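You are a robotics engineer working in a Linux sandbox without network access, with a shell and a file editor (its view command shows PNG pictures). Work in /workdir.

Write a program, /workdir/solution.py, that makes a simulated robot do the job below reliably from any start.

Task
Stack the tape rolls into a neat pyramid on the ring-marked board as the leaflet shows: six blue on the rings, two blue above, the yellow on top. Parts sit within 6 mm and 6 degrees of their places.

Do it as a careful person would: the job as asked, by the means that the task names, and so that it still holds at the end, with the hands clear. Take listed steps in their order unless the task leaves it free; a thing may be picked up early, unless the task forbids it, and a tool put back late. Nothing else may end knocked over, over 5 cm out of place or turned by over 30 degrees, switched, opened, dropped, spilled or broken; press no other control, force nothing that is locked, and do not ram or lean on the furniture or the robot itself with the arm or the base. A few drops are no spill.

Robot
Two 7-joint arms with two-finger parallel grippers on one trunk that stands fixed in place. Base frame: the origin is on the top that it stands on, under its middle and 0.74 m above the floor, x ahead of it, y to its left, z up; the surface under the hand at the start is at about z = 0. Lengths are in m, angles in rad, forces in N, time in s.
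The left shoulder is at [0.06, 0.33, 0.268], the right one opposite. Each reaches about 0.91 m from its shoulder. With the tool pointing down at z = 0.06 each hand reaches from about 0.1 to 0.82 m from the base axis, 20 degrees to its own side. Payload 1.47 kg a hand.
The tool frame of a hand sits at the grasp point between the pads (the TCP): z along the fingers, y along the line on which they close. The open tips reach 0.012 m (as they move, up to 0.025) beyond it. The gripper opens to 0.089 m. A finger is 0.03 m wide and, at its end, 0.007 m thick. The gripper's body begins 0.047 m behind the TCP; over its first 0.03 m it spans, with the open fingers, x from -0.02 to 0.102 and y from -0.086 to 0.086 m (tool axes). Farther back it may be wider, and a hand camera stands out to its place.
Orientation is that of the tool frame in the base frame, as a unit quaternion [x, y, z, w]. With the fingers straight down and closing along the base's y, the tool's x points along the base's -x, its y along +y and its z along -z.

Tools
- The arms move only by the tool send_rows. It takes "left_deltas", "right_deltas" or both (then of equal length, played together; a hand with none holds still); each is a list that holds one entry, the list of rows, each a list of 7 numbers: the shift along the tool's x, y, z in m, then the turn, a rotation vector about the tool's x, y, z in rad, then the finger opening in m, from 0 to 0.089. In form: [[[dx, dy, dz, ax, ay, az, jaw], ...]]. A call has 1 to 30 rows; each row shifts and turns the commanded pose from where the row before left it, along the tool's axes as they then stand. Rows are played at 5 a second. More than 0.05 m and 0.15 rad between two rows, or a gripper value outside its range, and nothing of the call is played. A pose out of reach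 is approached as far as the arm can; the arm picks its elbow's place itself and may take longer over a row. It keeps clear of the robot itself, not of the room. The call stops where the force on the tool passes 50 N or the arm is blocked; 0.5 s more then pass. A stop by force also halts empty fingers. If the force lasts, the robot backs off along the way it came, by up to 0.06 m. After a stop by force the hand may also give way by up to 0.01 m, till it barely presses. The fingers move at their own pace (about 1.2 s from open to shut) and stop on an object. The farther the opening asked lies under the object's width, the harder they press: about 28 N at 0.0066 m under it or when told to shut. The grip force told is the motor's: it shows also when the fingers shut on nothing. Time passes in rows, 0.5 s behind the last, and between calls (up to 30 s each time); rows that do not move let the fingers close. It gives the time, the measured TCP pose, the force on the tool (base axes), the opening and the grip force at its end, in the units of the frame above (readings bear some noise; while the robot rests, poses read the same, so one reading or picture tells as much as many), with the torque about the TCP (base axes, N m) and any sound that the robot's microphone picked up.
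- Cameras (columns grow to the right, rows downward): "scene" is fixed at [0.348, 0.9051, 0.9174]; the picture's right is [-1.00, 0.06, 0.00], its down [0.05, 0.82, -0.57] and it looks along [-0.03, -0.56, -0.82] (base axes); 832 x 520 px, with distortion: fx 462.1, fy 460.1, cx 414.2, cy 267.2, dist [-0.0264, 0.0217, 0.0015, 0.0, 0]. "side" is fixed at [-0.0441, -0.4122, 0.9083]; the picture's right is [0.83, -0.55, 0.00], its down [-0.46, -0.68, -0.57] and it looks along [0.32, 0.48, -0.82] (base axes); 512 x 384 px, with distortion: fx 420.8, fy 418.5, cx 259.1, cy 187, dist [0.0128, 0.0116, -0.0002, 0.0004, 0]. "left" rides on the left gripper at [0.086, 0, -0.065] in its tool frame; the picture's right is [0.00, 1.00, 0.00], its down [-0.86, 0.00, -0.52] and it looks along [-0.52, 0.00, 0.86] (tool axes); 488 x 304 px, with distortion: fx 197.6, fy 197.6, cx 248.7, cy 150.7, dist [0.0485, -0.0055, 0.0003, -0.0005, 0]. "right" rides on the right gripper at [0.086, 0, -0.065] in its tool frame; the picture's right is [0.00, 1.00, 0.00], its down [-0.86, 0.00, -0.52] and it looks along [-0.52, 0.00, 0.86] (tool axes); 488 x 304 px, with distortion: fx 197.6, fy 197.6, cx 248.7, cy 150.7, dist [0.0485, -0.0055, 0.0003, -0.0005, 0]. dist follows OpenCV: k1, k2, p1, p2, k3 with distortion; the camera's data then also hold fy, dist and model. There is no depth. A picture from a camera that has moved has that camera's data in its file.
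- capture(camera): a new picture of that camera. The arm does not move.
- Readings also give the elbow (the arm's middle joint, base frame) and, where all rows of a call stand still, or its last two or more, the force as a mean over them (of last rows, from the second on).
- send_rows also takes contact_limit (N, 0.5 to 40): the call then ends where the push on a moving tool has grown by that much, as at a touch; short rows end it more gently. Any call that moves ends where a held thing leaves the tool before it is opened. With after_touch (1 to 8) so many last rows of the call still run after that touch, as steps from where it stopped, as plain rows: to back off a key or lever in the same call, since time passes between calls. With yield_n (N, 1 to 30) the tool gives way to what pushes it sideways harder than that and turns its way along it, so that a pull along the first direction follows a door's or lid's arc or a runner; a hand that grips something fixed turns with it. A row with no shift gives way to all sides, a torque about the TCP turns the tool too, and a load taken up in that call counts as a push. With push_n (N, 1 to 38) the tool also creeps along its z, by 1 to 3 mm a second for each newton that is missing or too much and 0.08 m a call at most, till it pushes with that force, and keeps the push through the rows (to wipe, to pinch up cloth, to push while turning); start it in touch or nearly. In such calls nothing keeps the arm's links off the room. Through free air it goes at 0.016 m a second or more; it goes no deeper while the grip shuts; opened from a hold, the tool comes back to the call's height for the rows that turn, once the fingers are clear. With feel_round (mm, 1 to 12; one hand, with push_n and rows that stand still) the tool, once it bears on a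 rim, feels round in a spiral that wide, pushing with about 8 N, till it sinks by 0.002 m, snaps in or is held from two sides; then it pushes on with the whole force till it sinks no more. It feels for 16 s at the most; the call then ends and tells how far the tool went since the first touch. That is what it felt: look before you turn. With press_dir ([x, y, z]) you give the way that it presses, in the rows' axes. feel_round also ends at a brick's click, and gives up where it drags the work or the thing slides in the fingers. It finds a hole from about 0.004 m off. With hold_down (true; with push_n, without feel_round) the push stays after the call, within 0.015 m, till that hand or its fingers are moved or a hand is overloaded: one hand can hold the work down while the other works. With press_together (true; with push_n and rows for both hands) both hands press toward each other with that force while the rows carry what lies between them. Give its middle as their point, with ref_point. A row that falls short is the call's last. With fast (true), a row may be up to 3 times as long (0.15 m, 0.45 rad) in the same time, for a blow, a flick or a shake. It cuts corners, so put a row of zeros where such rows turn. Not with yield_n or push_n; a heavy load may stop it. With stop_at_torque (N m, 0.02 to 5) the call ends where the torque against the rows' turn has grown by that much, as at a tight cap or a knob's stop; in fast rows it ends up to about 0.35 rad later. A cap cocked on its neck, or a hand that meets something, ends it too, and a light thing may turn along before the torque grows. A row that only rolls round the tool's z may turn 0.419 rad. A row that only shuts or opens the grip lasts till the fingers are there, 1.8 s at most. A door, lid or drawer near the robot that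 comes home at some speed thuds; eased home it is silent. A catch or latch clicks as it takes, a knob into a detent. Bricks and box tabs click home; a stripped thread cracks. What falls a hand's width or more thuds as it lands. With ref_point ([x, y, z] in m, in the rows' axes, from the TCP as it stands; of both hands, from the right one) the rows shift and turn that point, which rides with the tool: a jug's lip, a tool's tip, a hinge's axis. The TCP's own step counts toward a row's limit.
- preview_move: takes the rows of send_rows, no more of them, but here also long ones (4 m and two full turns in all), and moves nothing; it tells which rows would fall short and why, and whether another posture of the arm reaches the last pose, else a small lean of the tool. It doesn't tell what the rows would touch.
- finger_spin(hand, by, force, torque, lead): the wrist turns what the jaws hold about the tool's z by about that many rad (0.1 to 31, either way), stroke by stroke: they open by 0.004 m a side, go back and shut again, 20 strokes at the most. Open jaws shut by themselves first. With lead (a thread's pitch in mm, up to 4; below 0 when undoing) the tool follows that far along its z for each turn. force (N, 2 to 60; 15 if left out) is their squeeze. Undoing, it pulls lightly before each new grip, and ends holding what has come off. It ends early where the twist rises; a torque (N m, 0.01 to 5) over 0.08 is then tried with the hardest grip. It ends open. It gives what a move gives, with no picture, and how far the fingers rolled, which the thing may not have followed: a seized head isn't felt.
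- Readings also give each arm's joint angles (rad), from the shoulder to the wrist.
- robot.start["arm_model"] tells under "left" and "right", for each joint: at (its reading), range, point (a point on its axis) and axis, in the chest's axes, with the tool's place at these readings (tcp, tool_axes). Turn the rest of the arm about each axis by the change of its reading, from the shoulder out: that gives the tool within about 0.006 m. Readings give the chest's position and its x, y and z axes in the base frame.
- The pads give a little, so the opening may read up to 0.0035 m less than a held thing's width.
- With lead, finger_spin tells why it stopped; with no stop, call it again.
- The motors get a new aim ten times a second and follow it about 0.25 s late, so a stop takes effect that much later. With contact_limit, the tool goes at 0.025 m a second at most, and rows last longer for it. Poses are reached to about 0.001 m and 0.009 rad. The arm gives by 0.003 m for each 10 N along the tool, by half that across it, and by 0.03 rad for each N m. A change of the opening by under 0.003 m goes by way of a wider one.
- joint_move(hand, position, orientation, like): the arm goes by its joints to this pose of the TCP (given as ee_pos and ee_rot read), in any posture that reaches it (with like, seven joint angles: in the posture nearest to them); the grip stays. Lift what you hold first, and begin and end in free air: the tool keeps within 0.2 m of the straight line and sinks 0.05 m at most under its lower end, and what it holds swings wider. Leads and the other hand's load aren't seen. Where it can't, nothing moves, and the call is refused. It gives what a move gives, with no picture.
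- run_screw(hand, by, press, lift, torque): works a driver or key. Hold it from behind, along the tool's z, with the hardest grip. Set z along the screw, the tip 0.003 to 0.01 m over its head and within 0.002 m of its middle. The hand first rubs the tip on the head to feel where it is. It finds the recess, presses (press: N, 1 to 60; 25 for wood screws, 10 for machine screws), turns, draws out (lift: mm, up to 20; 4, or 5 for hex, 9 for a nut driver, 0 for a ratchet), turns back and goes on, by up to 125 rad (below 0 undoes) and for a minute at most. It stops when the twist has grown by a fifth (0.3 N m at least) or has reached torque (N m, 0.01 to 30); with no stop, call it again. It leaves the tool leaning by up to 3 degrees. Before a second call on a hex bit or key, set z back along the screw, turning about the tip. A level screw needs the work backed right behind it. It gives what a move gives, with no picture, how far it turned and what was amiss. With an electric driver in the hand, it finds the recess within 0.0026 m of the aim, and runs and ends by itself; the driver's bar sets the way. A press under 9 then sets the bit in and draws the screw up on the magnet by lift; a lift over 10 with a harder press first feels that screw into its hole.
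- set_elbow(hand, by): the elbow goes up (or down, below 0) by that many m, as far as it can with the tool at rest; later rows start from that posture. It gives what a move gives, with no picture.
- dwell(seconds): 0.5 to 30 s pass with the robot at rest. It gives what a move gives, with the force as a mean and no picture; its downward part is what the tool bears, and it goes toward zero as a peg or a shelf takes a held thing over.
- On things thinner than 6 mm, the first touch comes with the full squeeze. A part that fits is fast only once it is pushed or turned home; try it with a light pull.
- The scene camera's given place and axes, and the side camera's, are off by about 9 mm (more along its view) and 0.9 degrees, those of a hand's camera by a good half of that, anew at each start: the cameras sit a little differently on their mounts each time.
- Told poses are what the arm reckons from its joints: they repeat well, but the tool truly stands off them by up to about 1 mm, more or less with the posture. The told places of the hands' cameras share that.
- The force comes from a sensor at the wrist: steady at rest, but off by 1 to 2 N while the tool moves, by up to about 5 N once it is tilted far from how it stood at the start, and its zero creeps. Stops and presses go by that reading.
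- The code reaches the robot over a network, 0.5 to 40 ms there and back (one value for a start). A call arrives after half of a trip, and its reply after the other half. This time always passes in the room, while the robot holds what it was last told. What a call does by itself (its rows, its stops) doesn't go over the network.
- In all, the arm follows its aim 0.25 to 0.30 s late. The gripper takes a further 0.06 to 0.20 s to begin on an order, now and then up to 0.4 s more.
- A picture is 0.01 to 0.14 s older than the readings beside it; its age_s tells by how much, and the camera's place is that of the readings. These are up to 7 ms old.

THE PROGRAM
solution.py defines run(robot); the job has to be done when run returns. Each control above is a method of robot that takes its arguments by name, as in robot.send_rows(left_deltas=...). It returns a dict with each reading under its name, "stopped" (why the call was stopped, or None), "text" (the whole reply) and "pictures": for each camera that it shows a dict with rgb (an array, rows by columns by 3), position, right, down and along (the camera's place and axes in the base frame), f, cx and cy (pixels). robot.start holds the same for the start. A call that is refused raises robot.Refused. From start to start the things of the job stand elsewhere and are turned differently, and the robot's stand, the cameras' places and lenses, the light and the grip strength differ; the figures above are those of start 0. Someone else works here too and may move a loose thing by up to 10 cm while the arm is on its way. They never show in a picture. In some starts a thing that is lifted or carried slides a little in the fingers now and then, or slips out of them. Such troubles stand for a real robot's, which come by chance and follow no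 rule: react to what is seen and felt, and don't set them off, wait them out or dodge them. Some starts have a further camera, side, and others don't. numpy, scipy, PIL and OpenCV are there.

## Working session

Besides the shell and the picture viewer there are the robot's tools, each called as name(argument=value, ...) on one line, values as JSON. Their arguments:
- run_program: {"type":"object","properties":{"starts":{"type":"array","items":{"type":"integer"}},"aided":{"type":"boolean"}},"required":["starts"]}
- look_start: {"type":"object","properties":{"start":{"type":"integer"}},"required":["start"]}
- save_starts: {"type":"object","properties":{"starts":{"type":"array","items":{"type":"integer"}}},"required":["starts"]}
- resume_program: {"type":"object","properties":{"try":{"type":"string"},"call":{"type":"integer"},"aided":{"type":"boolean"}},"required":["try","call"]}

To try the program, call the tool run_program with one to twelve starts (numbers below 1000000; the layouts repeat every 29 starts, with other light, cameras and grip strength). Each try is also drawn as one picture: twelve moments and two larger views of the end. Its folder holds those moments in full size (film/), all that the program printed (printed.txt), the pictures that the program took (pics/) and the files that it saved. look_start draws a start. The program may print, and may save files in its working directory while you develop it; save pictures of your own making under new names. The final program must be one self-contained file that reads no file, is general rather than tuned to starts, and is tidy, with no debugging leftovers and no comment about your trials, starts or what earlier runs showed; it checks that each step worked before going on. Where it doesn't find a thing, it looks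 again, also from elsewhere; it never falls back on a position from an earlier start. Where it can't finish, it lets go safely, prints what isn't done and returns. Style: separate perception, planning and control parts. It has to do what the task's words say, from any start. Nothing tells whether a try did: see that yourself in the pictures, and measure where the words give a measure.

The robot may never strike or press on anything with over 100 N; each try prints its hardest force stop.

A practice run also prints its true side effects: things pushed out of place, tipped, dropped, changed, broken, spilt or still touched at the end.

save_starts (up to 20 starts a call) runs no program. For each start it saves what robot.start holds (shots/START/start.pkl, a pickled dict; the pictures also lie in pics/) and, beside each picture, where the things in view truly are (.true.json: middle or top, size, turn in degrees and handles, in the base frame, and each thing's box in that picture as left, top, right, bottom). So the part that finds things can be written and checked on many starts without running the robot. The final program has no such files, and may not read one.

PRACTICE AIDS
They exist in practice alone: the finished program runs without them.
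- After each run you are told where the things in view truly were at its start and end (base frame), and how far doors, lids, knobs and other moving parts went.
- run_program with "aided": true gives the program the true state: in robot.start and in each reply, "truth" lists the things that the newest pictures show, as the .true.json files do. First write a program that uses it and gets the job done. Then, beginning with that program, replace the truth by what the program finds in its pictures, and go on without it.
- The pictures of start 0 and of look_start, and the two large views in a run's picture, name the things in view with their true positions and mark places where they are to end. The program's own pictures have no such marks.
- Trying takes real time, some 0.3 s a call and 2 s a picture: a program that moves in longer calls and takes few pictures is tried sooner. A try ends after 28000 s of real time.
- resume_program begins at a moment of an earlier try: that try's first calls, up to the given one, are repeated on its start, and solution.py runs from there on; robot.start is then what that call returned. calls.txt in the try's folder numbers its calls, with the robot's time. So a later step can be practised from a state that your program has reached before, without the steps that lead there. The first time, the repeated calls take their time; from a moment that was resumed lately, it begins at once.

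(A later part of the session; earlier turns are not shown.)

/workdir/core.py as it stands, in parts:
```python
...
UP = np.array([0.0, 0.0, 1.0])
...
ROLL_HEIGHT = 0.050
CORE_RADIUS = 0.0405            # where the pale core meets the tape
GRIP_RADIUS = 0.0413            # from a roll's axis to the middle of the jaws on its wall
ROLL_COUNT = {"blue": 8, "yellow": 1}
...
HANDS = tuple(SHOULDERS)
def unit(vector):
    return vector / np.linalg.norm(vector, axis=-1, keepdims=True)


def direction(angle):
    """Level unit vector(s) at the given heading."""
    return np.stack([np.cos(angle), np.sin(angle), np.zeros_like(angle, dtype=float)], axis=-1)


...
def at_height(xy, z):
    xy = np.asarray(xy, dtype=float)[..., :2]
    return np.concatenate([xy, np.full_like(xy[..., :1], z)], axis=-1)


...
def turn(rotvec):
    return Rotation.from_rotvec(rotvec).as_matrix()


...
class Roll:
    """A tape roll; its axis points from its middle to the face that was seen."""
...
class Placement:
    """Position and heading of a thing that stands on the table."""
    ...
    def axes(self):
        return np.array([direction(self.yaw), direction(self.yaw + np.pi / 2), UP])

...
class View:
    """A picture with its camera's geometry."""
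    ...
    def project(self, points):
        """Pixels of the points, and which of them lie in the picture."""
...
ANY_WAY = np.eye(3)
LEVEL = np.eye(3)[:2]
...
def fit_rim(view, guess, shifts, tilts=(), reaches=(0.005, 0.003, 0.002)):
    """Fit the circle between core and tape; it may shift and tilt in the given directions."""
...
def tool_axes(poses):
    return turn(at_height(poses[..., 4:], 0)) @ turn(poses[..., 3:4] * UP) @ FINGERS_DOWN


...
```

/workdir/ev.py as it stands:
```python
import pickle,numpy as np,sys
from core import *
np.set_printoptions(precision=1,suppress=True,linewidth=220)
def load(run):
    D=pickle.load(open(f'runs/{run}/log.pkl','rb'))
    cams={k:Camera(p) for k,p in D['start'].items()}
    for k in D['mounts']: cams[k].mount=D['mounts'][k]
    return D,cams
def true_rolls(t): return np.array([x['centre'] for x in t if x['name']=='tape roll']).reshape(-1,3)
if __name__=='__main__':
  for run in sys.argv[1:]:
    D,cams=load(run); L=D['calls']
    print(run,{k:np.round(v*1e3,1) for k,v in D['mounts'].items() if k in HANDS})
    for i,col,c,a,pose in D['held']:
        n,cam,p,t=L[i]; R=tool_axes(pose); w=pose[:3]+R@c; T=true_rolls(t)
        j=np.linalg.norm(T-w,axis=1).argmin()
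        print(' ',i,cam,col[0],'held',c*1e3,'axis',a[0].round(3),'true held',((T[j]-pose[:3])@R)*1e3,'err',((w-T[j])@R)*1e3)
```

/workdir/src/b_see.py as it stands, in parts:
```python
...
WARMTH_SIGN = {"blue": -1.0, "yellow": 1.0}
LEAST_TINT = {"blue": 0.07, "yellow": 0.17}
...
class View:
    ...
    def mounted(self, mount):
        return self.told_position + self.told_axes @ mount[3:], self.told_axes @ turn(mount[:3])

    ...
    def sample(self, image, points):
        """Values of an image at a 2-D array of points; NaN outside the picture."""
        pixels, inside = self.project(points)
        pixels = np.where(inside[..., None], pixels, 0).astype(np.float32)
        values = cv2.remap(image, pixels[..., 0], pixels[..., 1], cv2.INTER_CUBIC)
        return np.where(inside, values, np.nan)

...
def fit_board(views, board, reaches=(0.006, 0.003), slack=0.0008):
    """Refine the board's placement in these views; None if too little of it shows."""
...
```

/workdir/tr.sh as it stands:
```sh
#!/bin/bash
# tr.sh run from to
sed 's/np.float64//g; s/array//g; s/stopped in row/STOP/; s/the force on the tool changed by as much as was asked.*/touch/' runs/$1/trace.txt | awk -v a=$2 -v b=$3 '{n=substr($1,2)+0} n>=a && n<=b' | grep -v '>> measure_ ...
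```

```bash
cd /workdir && cat > ev2.py <<'EOF'
from ev import *
for run in sys.argv[1:]:
    D,cams=load(run); L=D['calls']
    print(run,{k:np.round(v*1e3,1) for k,v in D['mounts'].items() if k in HANDS})
    for i,col,c,a,pose in D['held']:
        n,cam,p,t=L[i]; R=tool_axes(pose); w=pose[:3]+R@c; T=true_rolls(t); TT=[x for x in t if x['name']=='tape roll']
        j=np.linalg.norm(T-w,axis=1).argmin(); h=((T[j]-pose[:3])@R)*1e3
        if abs(h[0])>1.5 or abs(abs(h[1])-41.3)>1.5 or abs(h[2]-9)>2 or TT[j]['tilt']>1:
            print(' ',i,n,cam,col[0],'held',c*1e3,'axis',a[0].round(3),'true held',h,'tilt',TT[j]['tilt'],'lean',np.degrees(pose[4:]))
EOF
python3 ev2.py 007_start{1..6} | cut -c1-170; ./tr.sh 007_start1 140 176
```

```text
007_start1 {'right': array([ 1.7, -2.3,  2.7, -4.3, -1.1,  0.3]), 'left': array([ 0.1,  0.3, -1.1, -0.5,  3.1,  7.9])}
  41 163 left b held [-1.2 41.3  8.4] axis 0.011 true held [-0.1 41.2  8.2] tilt 4 lean [ 3.6 -0.2]
  43 171 left b held [ 0.  41.3 11.8] axis -0.089 true held [-1.3 41.3  8.6] tilt 2 lean [ 3.5 -0.3]
007_start2 {'right': array([ 3. ,  1.7,  2.8, -0.4, -3.5,  7.6]), 'left': array([ 3.4,  1. , -7. , -2.4, -3.8,  1. ])}
  21 88 left b held [-0.8 41.3 13.9] axis 0.013 true held [ 0.9 41.4 13.1] tilt 0 lean [-0.1 -0.1]
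  22 91 left b held [-0.7 41.3 13.5] axis 0.028 true held [ 0.5 41.5 13.1] tilt 0 lean [-0.4 -0.3]
  33 136 left b held [ 2.5 41.3 11.2] axis -0.012 true held [-0.4 41.6 11.8] tilt 1 lean [0.2 0.1]
  34 139 left b held [ 2.1 41.3 13.6] axis -0.015 true held [-0.1 40.4 14.2] tilt 0 lean [-0.8  0.2]
007_start3 {'right': array([ 1.4, -6.3,  3.3,  3.5, -3. ,  2.6]), 'left': array([-7.1, -1.4, -5.4,  2.2,  1.8,  0.1])}
  34 142 right b held [ 1.7 41.3 13.7] axis 0.002 true held [ 0.8 41.3 13.5] tilt 0 lean [-0.5  0.1]
  42 178 left b held [ 2.4 41.3 11.5] axis -0.003 true held [ 0.1 42.1 11.4] tilt 0 lean [0.2 0.1]
  43 181 left b held [ 2.3 41.3 11.2] axis -0.007 true held [ 0.5 41.7 11.6] tilt 0 lean [-0.2 -0.1]
007_start4 {'right': array([ 2.3,  0.7,  2.2,  0.1,  3.5, -6.5]), 'left': array([-2.5,  5.9,  4.5,  0.6,  1.2, -6.5])}
  33 138 left b held [  0.2 -41.3  20.8] axis 0.009 true held [ -0.1 -40.9  19.4] tilt 0 lean [ 0.3 -0.1]
  34 141 left b held [  0.1 -41.3  20.1] axis 0.016 true held [ -0.4 -41.   20. ] tilt 0 lean [-0.2 -0.3]
007_start5 {'right': array([  2.2,  -0.4,   1.7,   3.1,  -3.2, -17.9]), 'left': array([ 8.3,  6.1, -3.7, -1.5, -0.8, -1.9])}
007_start6 {'right': array([ -3.1,  -2.3,   0. ,   3.5,  -4.7, -17.6]), 'left': array([-0.6,  1.4, -5.3, -5.2,  1.2,  8.7])}
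  23 90 left b held [ -3.3 -41.3   8.8] axis 0.016 true held [  0.1 -40.9   8. ] tilt 4 lean [2.4 4.1]
  59 239 left b held [ -3.3 -41.3   9.4] axis 0.034 true held [  0.  -41.3   8.6] tilt 6 lean [2.8 4.7]
  61 247 left b held [ -2.7 -41.3   8.9] axis 0.039 true held [  0.1 -40.9   8.7] tilt 5 lean [2.1 3.4]
  63 257 left b held [  1.1 -41.3  15.7] axis -0.094 true held [  0.4 -41.1   8.7] tilt 7 lean [3.8 3.9]
  64 260 left b held [ -2.8 -41.3   9.3] axis 0.053 true held [  0.4 -40.9   8. ] tilt 7 lean [3.9 3.8]
  66 268 left b held [ -2.4 -41.3   9.2] axis 0.056 true held [  0.3 -41.4   8.2] tilt 6 lean [3.1 3. ]
  83 332 left b held [ 0.9 41.3  5.9] axis 0.063 true held [-0.5 41.7  9.1] tilt 3 lean [-3.6 -1.5]
  84 336 left b held [ 0.6 41.3  5. ] axis 0.081 true held [-0.1 41.8  9.5] tilt 3 lean [-3.4 -1.4]
  85 340 left b held [ 0.8 41.3  5.3] axis 0.073 true held [-0.4 41.7  9. ] tilt 3 lean [-4.1 -1.6]
  86 344 left b held [ 0.7 41.3  5.2] axis 0.079 true held [-0.4 42.   8.7] tilt 3 lean [-4.1 -1.5]
  87 348 left b held [ 2.1 41.3  7.5] axis 0.02 true held [-0.3 41.3  9.3] tilt 3 lean [-4.  -1.6]
[140 249.4] capture left 35
[140 249.4] PRINT Set down: blue roll, front row, at +0.102 m along the board, 1.4 mm off.
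[140 249.4] >> check_stack
[142 252.8] left 10 [0.3136, 0.2461, 0.2086] 0.0405 [-0.4, -0.3, -0.3]   
[143 252.8] capture left 36
[145 258.3] left 14 [0.3134, 0.2261, 0.2085] 0.0405 [-0.3, -0.2, -0.6]   
[146 258.3] capture left 37
[146 258.3] world Placement(x=(0.31389437769032846), y=(0.24583173852512347), yaw=(-1.5651376356656888)) Placement(x=(0.47990586983765005), y=(0.2842302111260931), yaw=(0
[146 258.3] >> carry_out Move(roll=Roll(colour='blue', centre=([0.0892, 0.4635, 0.025 ]), axis=([0., 0., 1.]), error=(0.0012635081303213112)), hand='left', side=-1, slot=
[148 264.1] left 18 [0.0959, 0.5036, 0.1185] 0.0405 [-0.3, 0.1, -0.8]   
[149 264.1] capture left 38
[150 265.8] left 5 [0.097, 0.5037, 0.0936] 0.0405 [-0.3, -0.1, -0.5]   
[151 268.7] left 6 [0.0971, 0.5045, 0.0339] 0.0405 [-0.4, -0.1, -0.8]   
[152 270.4] left 2 [0.0971, 0.5042, 0.034] 0.0128 [-0.6, 0.3, -0.3]   
[153 272.6] left 8 [0.0982, 0.5038, 0.1193] 0.0128 [-0.4, -0.1, -2.1]   
[155 277.4] left 21 [0.3546, 0.291, 0.1716] 0.0128 [-0.3, 0.1, -1.9]   
[156 277.4] capture left 39
[156 277.4] held [-0.0009  0.0413  0.0091] [ 0.004 -0.    -1.   ]
[157 279.8] left 5 [0.3544, 0.2912, 0.1716] 0.0128 [-0.2, 0.2, -1.9]   
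[158 283.6] left 8 [0.3539, 0.2902, 0.1016] 0.0128 [0.0, 0.0, -1.8]  STOP 8 (left hand): touch
[159 283.6] capture left 40
[159 283.6] held [0.0004 0.0413 0.0118] [-0.0595  0.     -0.9982]
[160 285.4] left 5 [0.3545, 0.2903, 0.1093] 0.0128 [-0.2, -0.1, -1.9]   
[161 286.9] left 5 [0.355, 0.291, 0.1094] 0.0128 [0.0, -0.2, -1.5]   
[162 288.1] left 2 [0.3548, 0.291, 0.1039] 0.0128 [0.1, -0.3, -1.7]  STOP 2 (left hand): touch
[163 288.1] capture left 41
[163 288.1] held [-0.0012  0.0413  0.0084] [ 0.0109  0.     -0.9999]
[164 289.9] left 5 [0.3552, 0.2912, 0.1116] 0.0128 [0.0, -0.3, -1.7]   
[165 291.4] left 5 [0.3546, 0.2909, 0.1116] 0.0128 [-0.2, 0.0, -1.6]   
[166 292.7] left 2 [0.3543, 0.2907, 0.1019] 0.0128 [-0.2, 0.0, -1.5]  STOP 2 (left hand): touch
[167 292.7] capture left 42
[167 292.7] held [0.0009 0.0413 0.0114] [-0.0581  0.     -0.9983]
[168 294.5] left 5 [0.3547, 0.2906, 0.1102] 0.0128 [-0.2, 0.0, -1.9]   
[169 296.1] left 5 [0.3547, 0.2919, 0.1102] 0.0128 [0.0, -0.1, -1.7]   
[170 297.2] left 2 [0.3547, 0.2919, 0.1034] 0.0128 [-0.2, -0.2, -1.5]  STOP 2 (left hand): touch
[171 297.2] capture left 43
[171 297.2] held [0.     0.0413 0.0118] [-0.0888  0.     -0.996 ]
[172 298.8] left 2 [0.3549, 0.2919, 0.1036] 0.0299 [-0.1, -0.2, -0.1]   
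[173 300.8] left 7 [0.3545, 0.2916, 0.189] 0.0299 [-0.1, -0.1, -0.4]   
[174 300.8] capture left 44
[174 300.8] PRINT Set down: blue roll, second layer, at -0.051 m along the board, 1.9 mm off.
[174 300.8] >> carry_out Move(roll=Roll(colour='blue', centre=([ 0.2335, -0.1922,  0.025 ]), axis=([0., 0., 1.]), error=(0.001214539378382129)), hand='left', side=-1, slo
[176 306.5] left 21 [0.2723, -0.1996, 0.1198] 0.0399 [-0.2, -0.2, -0.5]   
```

```bash
cd /workdir && cat > ev3.py <<'EOF'
from ev import *
import core
res={}
for run in sys.argv[1:]:
    D,cams=load(run); L=D['calls']; heldi={h[0] for h in D['held']}
    for i,(n,cam,p,t) in enumerate(L):
        if cam not in HANDS or i in heldi: continue
        v=View(p,cams[cam]); rgb=p['rgb'].astype(np.float32)*cams[cam].gains; red,blue=rgb[...,0],rgb[...,2]
        TT=[x for x in t if x['name']=='tape roll']
        for x in TT:
            c=np.array(x['centre']); d=np.linalg.norm(c+UP*.025-v.position)
            if d>.2 or x['tilt']>0: continue
            px,ok=v.project(c+UP*.025)
            if not ok: continue
            for col in ROLL_COUNT:
                for w in (1.0,1.2,1.4):
                    v.tape={"blue": blue - w * red, "yellow": red - w * blue}
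                    for cr in (.040,.0405):
                        core.CORE_RADIUS=cr
                        f=fit_rim(v,Roll(col,c+[.001,.001,0]),LEVEL); g=fit_rim(v,Roll(col,c+[.001,.001,0]),ANY_WAY)
                        if f and g and f.support>.45:
                            e=f.roll.centre-c; fw=unit(at_height(v.axes[:,2],0)); rt=v.axes[:,0]
                            res.setdefault((run,cam,col,w,cr),[]).append([e@fw*1e3,e@rt*1e3,(g.roll.centre-c)[2]*1e3,f.support*100,f.scatter*10])
for k in sorted(res):
    a=np.array(res[k]); print(k,len(a),a.mean(0),a.std(0),np.hypot(a[:,0],a[:,1]).max().round(1))
EOF
(python3 ev3.py 007_start{1,3,5} > o1.txt & python3 ev3.py 007_start{2,6} > o2.txt; wait); cat o1.txt o2.txt | grep -v yellow; cat o1.txt o2.txt | grep yellow | head -30
```

```text
('007_start1', 'left', 'blue', 1.0, 0.04) 19 [-1.2  0.1  1.9 61.6  4.6] [ 0.4  0.5  0.2 10.5  0.4] 2.0
('007_start1', 'left', 'blue', 1.0, 0.0405) 22 [-0.7  0.1  0.3 84.5  2. ] [ 0.3  0.5  0.2 15.7  0.4] 1.6
('007_start1', 'left', 'blue', 1.2, 0.04) 20 [-1.   0.1  1.6 73.8  4.6] [ 0.4  0.5  0.3 13.   0.4] 1.9
('007_start1', 'left', 'blue', 1.2, 0.0405) 22 [-0.6  0.2 -0.1 84.9  1.4] [ 0.3  0.5  0.2 15.9  0.3] 1.5
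('007_start1', 'left', 'blue', 1.4, 0.04) 20 [-1.   0.2  1.5 77.3  4.4] [ 0.4  0.5  0.3 12.9  0.5] 1.8
('007_start1', 'left', 'blue', 1.4, 0.0405) 22 [-0.6  0.2 -0.2 84.9  1.6] [ 0.3  0.5  0.2 15.9  0.4] 1.4
('007_start3', 'left', 'blue', 1.0, 0.04) 11 [-1.3 -0.4  2.5 50.1  4.2] [0.9 0.9 0.3 4.2 0.3] 2.4
('007_start3', 'left', 'blue', 1.0, 0.0405) 15 [-0.8 -0.3  0.8 81.9  2.9] [ 0.7  0.9  0.2 15.5  0.6] 2.0
('007_start3', 'left', 'blue', 1.2, 0.04) 14 [-0.9 -0.4  2.  57.5  4.2] [0.8 0.8 0.3 6.6 0.5] 2.1
('007_start3', 'left', 'blue', 1.2, 0.0405) 15 [-0.7 -0.3  0.3 83.   1.6] [ 0.6  0.8  0.2 15.9  0.5] 1.7
('007_start3', 'left', 'blue', 1.4, 0.04) 14 [-0.9 -0.5  1.9 63.   4.3] [0.8 0.8 0.3 8.6 0.6] 2.1
('007_start3', 'left', 'blue', 1.4, 0.0405) 15 [-0.7 -0.3  0.2 82.7  1.4] [ 0.6  0.8  0.2 15.7  0.4] 1.6
('007_start3', 'right', 'blue', 1.0, 0.04) 7 [-1.6 -0.9  2.1 63.   4.6] [1.  0.5 0.3 8.  0.3] 3.6
('007_start3', 'right', 'blue', 1.0, 0.0405) 8 [-1.2 -0.7  0.4 82.8  2.7] [ 0.9  0.3  0.3 15.7  0.5] 3.2
('007_start3', 'right', 'blue', 1.2, 0.04) 8 [-1.4 -0.8  1.9 59.4  4.2] [0.9 0.4 0.3 7.  0.4] 3.5
('007_start3', 'right', 'blue', 1.2, 0.0405) 8 [-1.1 -0.7  0.3 84.7  2.3] [ 0.8  0.3  0.3 16.8  0.6] 2.9
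('007_start3', 'right', 'blue', 1.4, 0.04) 8 [-1.4 -0.8  1.9 61.8  4.2] [0.9 0.4 0.4 8.4 0.5] 3.4
('007_start3', 'right', 'blue', 1.4, 0.0405) 8 [-1.1 -0.7  0.3 84.   2.2] [ 0.8  0.2  0.4 16.6  0.6] 2.8
('007_start5', 'left', 'blue', 1.0, 0.04) 16 [-1.6  0.7  2.6 51.6  4.1] [0.7 0.5 0.3 5.5 0.3] 2.8
('007_start5', 'left', 'blue', 1.0, 0.0405) 35 [-0.9  0.7  1.1 78.5  3.5] [ 0.6  0.4  0.4 16.2  0.8] 2.1
('007_start5', 'left', 'blue', 1.2, 0.04) 20 [-1.2  0.7  2.3 52.8  4.1] [0.7 0.5 0.4 5.9 0.3] 2.4
('007_start5', 'left', 'blue', 1.2, 0.0405) 35 [-0.8  0.7  0.8 80.8  2.9] [ 0.6  0.4  0.4 17.1  0.9] 2.0
('007_start5', 'left', 'blue', 1.4, 0.04) 25 [-1.2  0.7  2.3 52.8  4. ] [0.7 0.4 0.4 6.7 0.4] 2.5
('007_start5', 'left', 'blue', 1.4, 0.0405) 35 [-0.7  0.7  0.7 81.   2.7] [ 0.6  0.4  0.4 17.1  0.9] 1.9
('007_start2', 'left', 'blue', 1.0, 0.04) 15 [-1.8 -0.7  2.4 53.7  4.2] [1.  1.2 0.5 6.1 0.4] 3.1
('007_start2', 'left', 'blue', 1.0, 0.0405) 23 [-1.2 -0.6  0.9 76.   3.6] [ 1.1  1.2  0.5 14.7  0.6] 2.6
('007_start2', 'left', 'blue', 1.2, 0.04) 19 [-1.4 -0.6  2.4 52.5  4. ] [1.1 1.2 0.5 6.3 0.4] 3.0
('007_start2', 'left', 'blue', 1.2, 0.0405) 23 [-1.1 -0.6  0.7 80.   3.1] [ 1.1  1.2  0.5 15.2  0.8] 2.5
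('007_start2', 'left', 'blue', 1.4, 0.04) 20 [-1.3 -0.7  2.3 54.1  4. ] [1.1 1.2 0.5 7.4 0.5] 3.0
('007_start2', 'left', 'blue', 1.4, 0.0405) 23 [-1.1 -0.6  0.7 80.2  2.8] [ 1.1  1.2  0.5 15.2  0.8] 2.5
('007_start2', 'right', 'blue', 1.0, 0.04) 2 [-1.5 -0.5  1.6 77.8  5.1] [0.3 0.1 0.2 7.8 0.1] 1.9
('007_start2', 'right', 'blue', 1.0, 0.0405) 2 [-1.  -0.6  0.  93.9  1.3] [0.3 0.1 0.2 0.6 0. ] 1.4
('007_start2', 'right', 'blue', 1.2, 0.04) 2 [-1.3 -0.6  1.3 86.7  4.5] [0.3 0.1 0.2 6.7 0.3] 1.8
('007_start2', 'right', 'blue', 1.2, 0.0405) 2 [-0.9 -0.6 -0.3 94.4  1.6] [0.3 0.1 0.2 0.  0.3] 1.4
('007_start2', 'right', 'blue', 1.4, 0.04) 2 [-1.3 -0.6  1.2 90.   4.4] [0.3 0.1 0.2 3.3 0.5] 1.7
('007_start2', 'right', 'blue', 1.4, 0.0405) 2 [-0.9 -0.6 -0.3 94.4  1.7] [0.3 0.1 0.2 0.  0.4] 1.4
('007_start6', 'left', 'blue', 1.0, 0.04) 6 [-0.4  1.4  2.8 48.   3.9] [0.2 0.9 0.2 1.9 0.1] 2.3
('007_start6', 'left', 'blue', 1.0, 0.0405) 33 [-0.4  1.5  1.7 69.   4.2] [ 1.   1.   0.5 10.2  0.5] 3.0
('007_start6', 'left', 'blue', 1.2, 0.04) 6 [-1.4  0.5  2.3 50.   4.4] [1.1 0.8 0.  3.9 0.3] 2.5
('007_start6', 'left', 'blue', 1.2, 0.0405) 34 [-0.2  1.5  1.1 83.2  3.7] [ 1.   0.9  0.4 14.1  0.7] 2.8
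('007_start6', 'left', 'blue', 1.4, 0.04) 12 [-0.6  1.   2.4 50.6  4.2] [1.3 1.1 0.6 6.1 0.5] 3.1
('007_start6', 'left', 'blue', 1.4, 0.0405) 34 [-0.2  1.5  1.  84.7  3.2] [ 1.   0.9  0.3 14.6  0.7] 2.8
('007_start6', 'right', 'blue', 1.0, 0.04) 5 [-0.4  0.   2.8 56.7  4.4] [0.9 0.5 0.2 7.5 0.3] 1.4
('007_start6', 'right', 'blue', 1.0, 0.0405) 7 [ 0.2  0.3  1.  76.5  3.8] [ 0.6  0.8  0.2 11.2  0.4] 1.6
('007_start6', 'right', 'blue', 1.2, 0.04) 6 [ 0.4  0.5  2.1 56.7  4.2] [0.9 0.6 0.2 9.4 0.6] 1.7
('007_start6', 'right', 'blue', 1.2, 0.0405) 7 [ 0.3  0.3  0.4 82.9  2. ] [ 0.4  0.8  0.3 14.   0.6] 1.5
('007_start6', 'right', 'blue', 1.4, 0.04) 7 [ 0.3  0.3  2.  60.2  4.2] [ 0.8  0.8  0.4 12.9  0.6] 1.7
('007_start6', 'right', 'blue', 1.4, 0.0405) 7 [ 0.3  0.3  0.3 83.3  1.7] [ 0.4  0.8  0.4 14.4  0.7] 1.5
('007_start1', 'left', 'yellow', 1.0, 0.04) 2 [-1.1  0.6  1.8 68.9  4.5] [ 0.5  0.1  0.4 13.3  0.1] 1.7
('007_start1', 'left', 'yellow', 1.0, 0.0405) 2 [-0.6  0.7  0.2 91.1  2.4] [0.5 0.1 0.4 1.1 0.6] 1.3
('007_start1', 'left', 'yellow', 1.2, 0.04) 2 [-1.1  0.5  1.9 70.6  4.4] [ 0.5  0.   0.6 15.   0.1] 1.6
('007_start1', 'left', 'yellow', 1.2, 0.0405) 2 [-0.6  0.7  0.3 86.1  2.2] [0.5 0.2 0.6 7.2 0.3] 1.3
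('007_start1', 'left', 'yellow', 1.4, 0.04) 2 [-1.1  0.5  1.9 71.1  4.4] [ 0.4  0.   0.6 15.6  0.1] 1.6
('007_start1', 'left', 'yellow', 1.4, 0.0405) 2 [-0.6  0.7  0.3 85.6  2.3] [0.5 0.2 0.6 7.8 0.4] 1.3
('007_start3', 'left', 'yellow', 1.0, 0.04) 2 [-1.7 -0.2  1.9 65.   4.5] [0.2 0.6 0.2 8.3 0.4] 1.9
('007_start3', 'left', 'yellow', 1.0, 0.0405) 2 [-1.2 -0.1  0.3 91.7  1.9] [0.2 0.7 0.2 0.6 0.6] 1.5
('007_start3', 'left', 'yellow', 1.2, 0.04) 2 [-1.6 -0.3  2.  63.9  4.5] [0.2 0.5 0.3 8.3 0.5] 1.9
('007_start3', 'left', 'yellow', 1.2, 0.0405) 2 [-1.1 -0.1  0.4 88.3  1.9] [0.2 0.7 0.3 3.9 0.8] 1.4
('007_start3', 'left', 'yellow', 1.4, 0.04) 2 [-1.6 -0.3  2.1 66.7  4.7] [0.2 0.5 0.3 6.7 0.4] 1.8
('007_start3', 'left', 'yellow', 1.4, 0.0405) 2 [-1.1 -0.1  0.4 86.1  1.7] [0.2 0.7 0.3 6.1 0.7] 1.4
('007_start5', 'left', 'yellow', 1.0, 0.04) 2 [-1.2  0.9  2.2 53.3  4.6] [0.4 0.2 0.1 4.4 0.2] 1.7
('007_start5', 'left', 'yellow', 1.0, 0.0405) 2 [-0.7  0.9  0.6 93.9  2.4] [0.4 0.2 0.  0.6 0. ] 1.3
('007_start5', 'left', 'yellow', 1.2, 0.04) 2 [-1.1  0.9  2.4 50.   4.5] [0.4 0.2 0.  2.2 0.2] 1.7
('007_start5', 'left', 'yellow', 1.2, 0.0405) 2 [-0.6  0.9  0.7 94.4  2.6] [0.4 0.2 0.  0.  0.1] 1.2
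('007_start5', 'left', 'yellow', 1.4, 0.04) 2 [-1.1  0.9  2.4 49.4  4.5] [0.4 0.2 0.  0.6 0.1] 1.7
('007_start5', 'left', 'yellow', 1.4, 0.0405) 2 [-0.6  0.9  0.7 94.4  2.8] [0.4 0.2 0.  0.  0.2] 1.2
('007_start2', 'left', 'yellow', 1.0, 0.04) 2 [-3.3 -0.9  2.  66.7  4.5] [ 0.1  0.9  0.4 13.3  0.4] 3.7
('007_start2', 'left', 'yellow', 1.0, 0.0405) 2 [-2.8 -0.8  0.4 92.8  2.9] [0.  0.9 0.4 1.7 0.5] 3.3
('007_start2', 'left', 'yellow', 1.2, 0.04) 2 [-3.3 -1.   2.1 68.3  4.6] [ 0.1  0.8  0.5 10.6  0.3] 3.7
('007_start2', 'left', 'yellow', 1.2, 0.0405) 2 [-2.8 -0.8  0.5 88.9  2.8] [0.  0.9 0.5 5.6 0.7] 3.3
('007_start2', 'left', 'yellow', 1.4, 0.04) 2 [-3.3 -1.   2.2 69.4  4.6] [ 0.1  0.8  0.6 10.6  0.2] 3.6
('007_start2', 'left', 'yellow', 1.4, 0.0405) 2 [-2.8 -0.8  0.6 85.   2.5] [0.  0.9 0.6 8.3 0.6] 3.2
('007_start6', 'left', 'yellow', 1.0, 0.04) 2 [-1.1  2.2  1.9 66.1  4.6] [ 0.8  0.5  0.5 19.4  0.4] 2.8
('007_start6', 'left', 'yellow', 1.0, 0.0405) 2 [-0.7  2.3  0.3 93.9  2.1] [0.9 0.6 0.4 0.6 0.8] 2.9
('007_start6', 'left', 'yellow', 1.2, 0.04) 2 [-1.1  2.3  1.8 68.3  4.6] [ 0.8  0.5  0.5 21.7  0.4] 2.8
('007_start6', 'left', 'yellow', 1.2, 0.0405) 2 [-0.7  2.4  0.3 93.9  2.1] [0.9 0.6 0.5 0.6 0.7] 2.9
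('007_start6', 'left', 'yellow', 1.4, 0.04) 2 [-1.1  2.3  1.8 68.3  4.5] [ 0.8  0.5  0.5 21.7  0.4] 2.8
('007_start6', 'left', 'yellow', 1.4, 0.0405) 2 [-0.7  2.4  0.2 93.9  2. ] [0.9 0.6 0.5 0.6 0.7] 2.9
```

```bash
cd /workdir && cat > ev4.py <<'EOF'
from ev import *
import re
for run in sys.argv[1:]:
    D,cams=load(run); L=D['calls']; heldi={h[0] for h in D['held']}
    tb=[x for x in L[0][3] if x['name'].startswith('ring')][0]; B=Placement(*tb['centre'][:2],np.radians(tb['yaw']))
    print(run,'board err',(np.array([D['board']['x'],D['board']['y']])-tb['centre'][:2])*1e3, np.degrees(D['board']['yaw']).round(2))
    for hand in HANDS:
        idx=[i for i,l in enumerate(L) if l[1]==hand][:4]
        for i in idx:
            v=View(L[i][2],cams[hand]); f=fit_board([v],B)
            print('   ',hand,i,v.position*1e3,(np.array([f.board.x-B.x,f.board.y-B.y]))*1e3,np.degrees(f.board.yaw).round(2),f.support,f.ring_support)
        obs=[]
        for i,(n,cam,p,t) in enumerate(L):
            if cam!=hand or i in heldi: continue
            v=View(p,cams[cam])
            for x in t:
                if x['name']!='tape roll' or x['tilt']>0: continue
                c=np.array(x['centre']); d=np.linalg.norm(c+UP*.025-v.position)
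                if d>.3 or not v.project(c+UP*.025)[1]: continue
                for col in ROLL_COUNT:
                    g=fit_rim(v,Roll(col,c),ANY_WAY)
                    if g and g.support>.6: obs.append((v,(g.roll.rim-v.position)@v.axes,c+UP*.025))
        if len(obs)<6: continue
        def res(m):
            return np.concatenate([ (v.mounted(m)[0]+v.mounted(m)[1]@q-c) for v,q,c in obs])*1e3
        m0=cams[hand].mount; s=least_squares(res,m0,x_scale=1e-3,loss='soft_l1')
        print('  ',hand,len(obs),'cal',m0*1e3,'true',s.x*1e3,'rms',res(m0).reshape(-1,3).std(0),res(s.x).reshape(-1,3).std(0))
EOF
(python3 ev4.py 007_start{1,3,5} > o1.txt & python3 ev4.py 007_start{2,6} > o2.txt; wait); cat o1.txt o2.txt
```

```text
007_start1 board err [-0.1 -0.2] -89.68
    left 0 [247.7 212.3 299.8] [ 0.1 -0.1] -89.65 276 198
    left 1 [437.9 199.4 249.5] [ 0.3 -0.3] -89.68 264 196
    left 2 [469.1 232.3 299.2] [0.1 0. ] -89.65 310 211
    left 3 [278.3 324.9 250.1] [ 0.2 -0.3] -89.68 242 175
   left 52 cal [ 0.1  0.3 -1.1 -0.5  3.1  7.9] true [ 3.9  0.6 -3.2 -0.6  4.4  8.4] rms [0.4 0.6 0.5] [0.5 0.5 0.4]
    right 7 [208.9 148.8 255. ] [-0. -0.] -89.66 303 212
    right 8 [302.1 352.6 305.7] [-0.4 -0.2] -89.67 278 198
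    right 9 [374.8 348.9 255.4] [ 0.1 -0.3] -89.68 280 198
    right 10 [320.4  85.8 304.4] [-0. -0.] -89.72 302 210
007_start3 board err [-0.5  1.7] -97.87
    left 0 [226.1 205.5 305.4] [1.1 0.6] -97.74 292 204
    left 1 [464.8 147.2 255.3] [1.2 0.7] -97.71 265 197
    left 2 [493.3 163.  306.4] [1.  0.8] -97.66 309 212
    left 3 [278.9 310.9 254.9] [1.3 0.7] -97.74 254 183
   left 34 cal [-7.1 -1.4 -5.4  2.2  1.8  0.1] true [-5.6 -2.6 -4.   2.8  2.8  1.3] rms [0.4 1.1 1. ] [0.5 1.  0.9]
    right 7 [240.2 124.2 251. ] [-0.5  1.6] -97.95 296 213
    right 8 [371.5 331.9 301.4] [-0.5  1.8] -97.83 264 180
    right 9 [426.7 313.2 251.7] [-0.5  1.4] -97.79 281 193
    right 10 [333.6  43.8 301.5] [-0.4  1.9] -97.88 288 195
   right 11 cal [ 1.4 -6.3  3.3  3.5 -3.   2.6] true [15.   2.3 -1.2  3.1  0.5  4. ] rms [1.9 1.  1. ] [1.5 0.9 0.4]
007_start5 board err [-0.2 -0.7] -86.82
    left 0 [229.1 191.2 305.8] [ 0.  -1.1] -86.85 298 205
    left 1 [482.1 156.9 255.3] [ 0.2 -1.2] -86.88 255 186
    left 2 [492.3 178.  305.8] [-0. -1.] -86.83 301 198
    left 3 [275.8 294.7 255.6] [ 0.2 -1.3] -86.45 231 163
   left 70 cal [ 8.3  6.1 -3.7 -1.5 -0.8 -1.9] true [13.2  6.7 -7.1 -2.4  0.6  0.2] rms [1.4 1.4 1. ] [1.3 1.1 0.9]
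    right 7 [234.4 126.6 263.6] [-0.1 -0.7] -86.82 313 210
    right 8 [377.3 334.8 314.3] [-0.5 -0.6] -86.86 282 200
    right 9 [440.4 315.8 262.6] [-0.1 -0.8] -86.8 306 211
    right 10 [338.   44.8 314.3] [-0.4 -0.7] -86.82 305 212
007_start2 board err [0.8 1. ] -87.17
    left 0 [235.6 204.2 302.2] [1.8 1.5] -87.05 297 201
    left 1 [518.4 166.8 251.6] [1.6 1.4] -87.04 260 193
    left 2 [538.2 213.  302.1] [1.8 1.4] -86.99 307 202
    left 3 [279.5 317.4 251.7] [1.6 1.5] -87.1 252 182
   left 48 cal [ 3.4  1.  -7.  -2.4 -3.8  1. ] true [ 2.3  0.5 -4.5 -2.  -2.7  3.3] rms [0.7 1.7 1. ] [0.9 1.3 1.1]
    right 7 [277.3 132.3 246.6] [0.8 1. ] -87.19 291 215
    right 8 [386.8 319.2 297.1] [0.6 1. ] -87.18 267 187
    right 9 [461.5 298.1 246.6] [0.8 0.8] -87.15 298 212
    right 10 [368.3  50.7 296.8] [0.9 1.1] -87.19 300 207
007_start6 board err [-0.8 -0.6] -89.11
    left 0 [223.8 192.6 297.3] [-1.3 -3.1] -88.77 280 198
    left 1 [415.9 222.9 248.7] [-0.6 -2.8] -88.78 256 188
    left 2 [435.5 249.7 297.5] [-1.2 -3. ] -88.76 306 205
    left 3 [274.  296.9 247.3] [-0.6 -3. ] -88.71 211 149
   left 94 cal [-0.6  1.4 -5.3 -5.2  1.2  8.7] true [-3.3  0.5  1.3 -6.8  1.3 10.7] rms [2.  6.  4.4] [2.  5.8 4.3]
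    right 7 [172.2 163.3 264.4] [-0.8 -0.6] -89.1 322 216
    right 8 [282.9 367.8 314.7] [-0.9 -0.6] -89.14 275 195
    right 9 [375.4 336.8 264.2] [-0.4 -0.7] -89.09 291 201
    right 10 [295.2  90.8 313.2] [-0.8 -0.6] -89.16 305 210
   right 8 cal [ -3.1  -2.3   0.    3.5  -4.7 -17.6] true [  2.6  -2.3  -3.    3.   -4.2 -17.4] rms [0.3 0.5 0.3] [0.4 0.4 0.3]
```

```bash
cd /workdir && cat > ev5.py <<'EOF'
from ev import *
def held_votes(view, colour, across, tcp, axes, swing, shift):
    rises=np.arange(-0.001,0.042,0.001)
    rims=np.c_[np.full(len(rises),shift),np.full(len(rises),across),rises-ROLL_HEIGHT/2]
    outward = direction(np.linspace(0, 2 * np.pi, 60, endpoint=False))
    frame = axes @ turn([0, swing, 0])
    core, tape = (tcp + (rims[:, None] + (CORE_RADIUS + side * 0.0012) * outward) @ frame.T for side in (-1, 1))
    rise = view.sample(view.tape[colour], tape) - view.sample(view.tape[colour], core)
    rise = np.clip(rise / (view.sample(view.grey, core) + 15)/.3, 0, 1)
    untinted = WARMTH_SIGN[colour] * view.sample(view.warmth, core) < LEAST_TINT[colour]
    votes = np.nansum(untinted * rise, axis=1)/60
    votes=np.convolve(votes,[.25,.5,.25],'same')
    return votes.max(),rises[votes.argmax()],np.sort(votes[abs(rises-rises[votes.argmax()])>.0045])[-1]
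A=[]
for run in sys.argv[1:]:
    D,cams=load(run); L=D['calls']
    for i,col,c,a,pose in D['held']:
        n,cam,p,t=L[i]; R=tool_axes(pose); w=pose[:3]+R@c; T=true_rolls(t); v=View(p,cams[cam])
        j=np.linalg.norm(T-w,axis=1).argmin(); h=((T[j]-pose[:3])@R)
        s,z,second=held_votes(v,col,np.copysign(GRIP_RADIUS,c[1]),pose[:3],R,0,0)
        g=max((held_votes(v,col,np.copysign(GRIP_RADIUS,c[1]),pose[:3],R,sw,x)[0],sw,x) for sw in (-.4,-.3,-.25,-.2,-.15,.15,.2,.25,.3,.4) for x in (-.004,-.002,0,.002,.004))
        A.append([s*100,second*100,(z-h[2])*1e3,g[0]*100])
        if s<.3 or abs(z-h[2])>.0025 or g[0]>.9*s: print(run,i,col,np.array(A[-1]),g[1:])
A=np.array(A); print(len(A),np.percentile(A,[0,5,50,95,100],axis=0))
EOF
python3 ev5.py 007_start{1..6}
```

```text
007_start1 29 blue [25.4  9.5  0.8 28.8] (0.2, 0.004)
007_start1 30 blue [25.3  9.1  0.5 28.7] (0.2, 0.004)
007_start1 40 blue [36.  11.6  0.5 36.4] (0.15, 0.002)
007_start1 42 blue [39.2 11.   1.2 36.4] (0.15, 0.002)
007_start1 43 blue [25.3 10.3 -0.6 34.1] (0.15, 0)
007_start1 52 yellow [23.3 16.7 -0.1 27.4] (-0.2, -0.002)
007_start2 25 blue [27.9  7.6  1.1 25.2] (-0.15, -0.002)
007_start2 26 blue [24.7  7.7  1.1 23.9] (-0.15, -0.002)
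007_start2 38 blue [36.7  9.8  0.4 35.3] (-0.15, -0.002)
007_start2 42 blue [28.2 11.3  1.2 31.9] (-0.15, -0.002)
007_start2 43 blue [28.6 10.1  0.5 32.1] (-0.15, 0)
007_start3 21 blue [35.7  9.6  1.5 33.8] (-0.15, 0)
007_start3 22 blue [35.7  8.3  1.4 33.5] (-0.15, -0.002)
007_start3 30 blue [35.2  9.1  1.7 32.9] (0.15, 0.004)
007_start3 33 blue [38.2  9.7  0.7 35.2] (-0.15, -0.002)
007_start3 39 blue [35.9 15.1  2.9 36.1] (0.15, 0.004)
007_start3 42 blue [30.3 11.7  0.6 35.8] (-0.2, -0.002)
007_start3 43 blue [30.5 10.6  0.4 32.3] (-0.2, -0.002)
007_start3 47 yellow [32.7 17.5 -0.5 30.4] (-0.15, -0.002)
007_start5 13 blue [25.5 11.8  0.1 26. ] (0.15, 0.004)
007_start5 14 blue [22.2 11.6 -0.7 23.4] (0.15, 0.004)
007_start5 25 blue [24.7  9.9 -0.3 24. ] (-0.15, -0.002)
007_start5 26 blue [23.8  8.1 -0.1 23.3] (-0.15, -0.002)
007_start5 27 blue [27.3  8.6 -0.4 22.5] (-0.15, -0.002)
007_start5 30 blue [19.1 10.4  0.5 24.6] (-0.15, 0)
007_start5 31 blue [22.4  7.8  0.  23.8] (-0.15, -0.002)
007_start5 32 blue [19.7  7.4  0.  23.3] (-0.15, -0.002)
007_start5 35 blue [19.3  9.2  1.5 25.5] (-0.2, -0.002)
007_start5 36 blue [21.7  7.3  1.2 23.7] (-0.15, -0.002)
007_start5 40 blue [44.1 14.1  0.6 41.3] (0.15, 0.004)
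007_start5 44 blue [41.7 11.6  1.4 38.1] (0.15, 0.002)
007_start5 48 blue [30.6 13.1  0.1 32.1] (0.15, 0.004)
007_start5 49 blue [26.8 11.7 -0.6 30. ] (0.15, 0.004)
007_start5 53 blue [42.4 13.7  1.4 39.2] (0.15, 0.002)
007_start6 14 blue [21.3 10.7  0.7 39.7] (0.15, 0)
007_start6 15 blue [26.4 11.3  0.2 40.9] (0.15, 0)
007_start6 18 blue [21.  13.   1.2 40.6] (0.15, 0)
007_start6 19 blue [33.1 12.1  0.6 40.2] (0.15, 0)
007_start6 22 blue [27.5 11.1  1.  39.7] (0.15, 0)
007_start6 23 blue [20.9 10.   1.  40.6] (0.15, 0)
007_start6 24 blue [28.3 10.6  0.1 37.9] (0.15, 0)
007_start6 31 blue [38.  10.7 -0.4 41.1] (0.15, 0.002)
007_start6 32 blue [43.9 11.4  0.8 39.8] (0.15, 0.002)
007_start6 35 blue [25.6  8.2 -2.4 23.1] (-0.15, -0.004)
007_start6 36 blue [24.9  7.9 -0.2 24.1] (-0.15, -0.004)
007_start6 37 blue [22.4  6.2  2.6 27.7] (-0.15, -0.002)
007_start6 40 blue [28.1  8.3 -2.2 27.1] (-0.15, -0.004)
007_start6 44 blue [22.7  9.7 -1.1 23.1] (0.15, 0.004)
007_start6 45 blue [20.7  7.4 -0.6 21.2] (0.15, 0.002)
007_start6 57 blue [27.2 10.5  1.  41.2] (0.15, 0)
007_start6 58 blue [29.5 10.   1.  38.3] (0.15, 0)
007_start6 59 blue [24.1 11.   1.4 38.2] (0.15, 0)
007_start6 60 blue [29.1 12.3  1.6 38.1] (0.15, 0)
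007_start6 61 blue [29.1 12.   1.3 38.9] (0.15, 0)
007_start6 62 blue [34.4 11.3  1.8 37.9] (0.15, 0)
007_start6 63 blue [36.6 12.2  1.3 41.3] (0.15, 0.002)
007_start6 64 blue [30.8  9.8  2.  36.3] (0.15, 0)
007_start6 65 blue [36.1 10.7  2.7 38.8] (0.15, 0.002)
007_start6 66 blue [34.4  8.7  2.8 35.4] (0.15, 0.002)
007_start6 67 blue [35.4 10.6  2.5 39.2] (0.15, 0.002)
007_start6 82 blue [19.6  7.9 -0.7 29. ] (-0.15, -0.002)
007_start6 83 blue [20.2  9.2  0.9 29.5] (-0.15, -0.002)
007_start6 84 blue [16.3  9.3  1.5 27.9] (-0.15, -0.002)
007_start6 85 blue [17.3  9.6  1.  27.9] (-0.15, -0.002)
007_start6 86 blue [18.5  9.8  1.3 28. ] (-0.15, -0.002)
007_start6 87 blue [20.3  9.9  1.7 29.5] (-0.15, -0.002)
007_start6 90 blue [23.7 12.9 -0.  40.9] (0.15, 0)
007_start6 91 blue [26.1 13.5  1.4 38.2] (0.15, 0)
007_start6 95 yellow [29.9 12.5  0.9 35.9] (0.2, 0.002)
007_start6 96 yellow [36.  12.   0.  36.4] (0.2, 0.002)
148 [[16.3  6.2 -2.4 21.2]
 [20.3  7.7 -0.8 23.7]
 [37.8 10.7  0.5 34.8]
 [55.5 16.5  1.8 41.3]
 [64.8 22.   2.9 43.1]]
```

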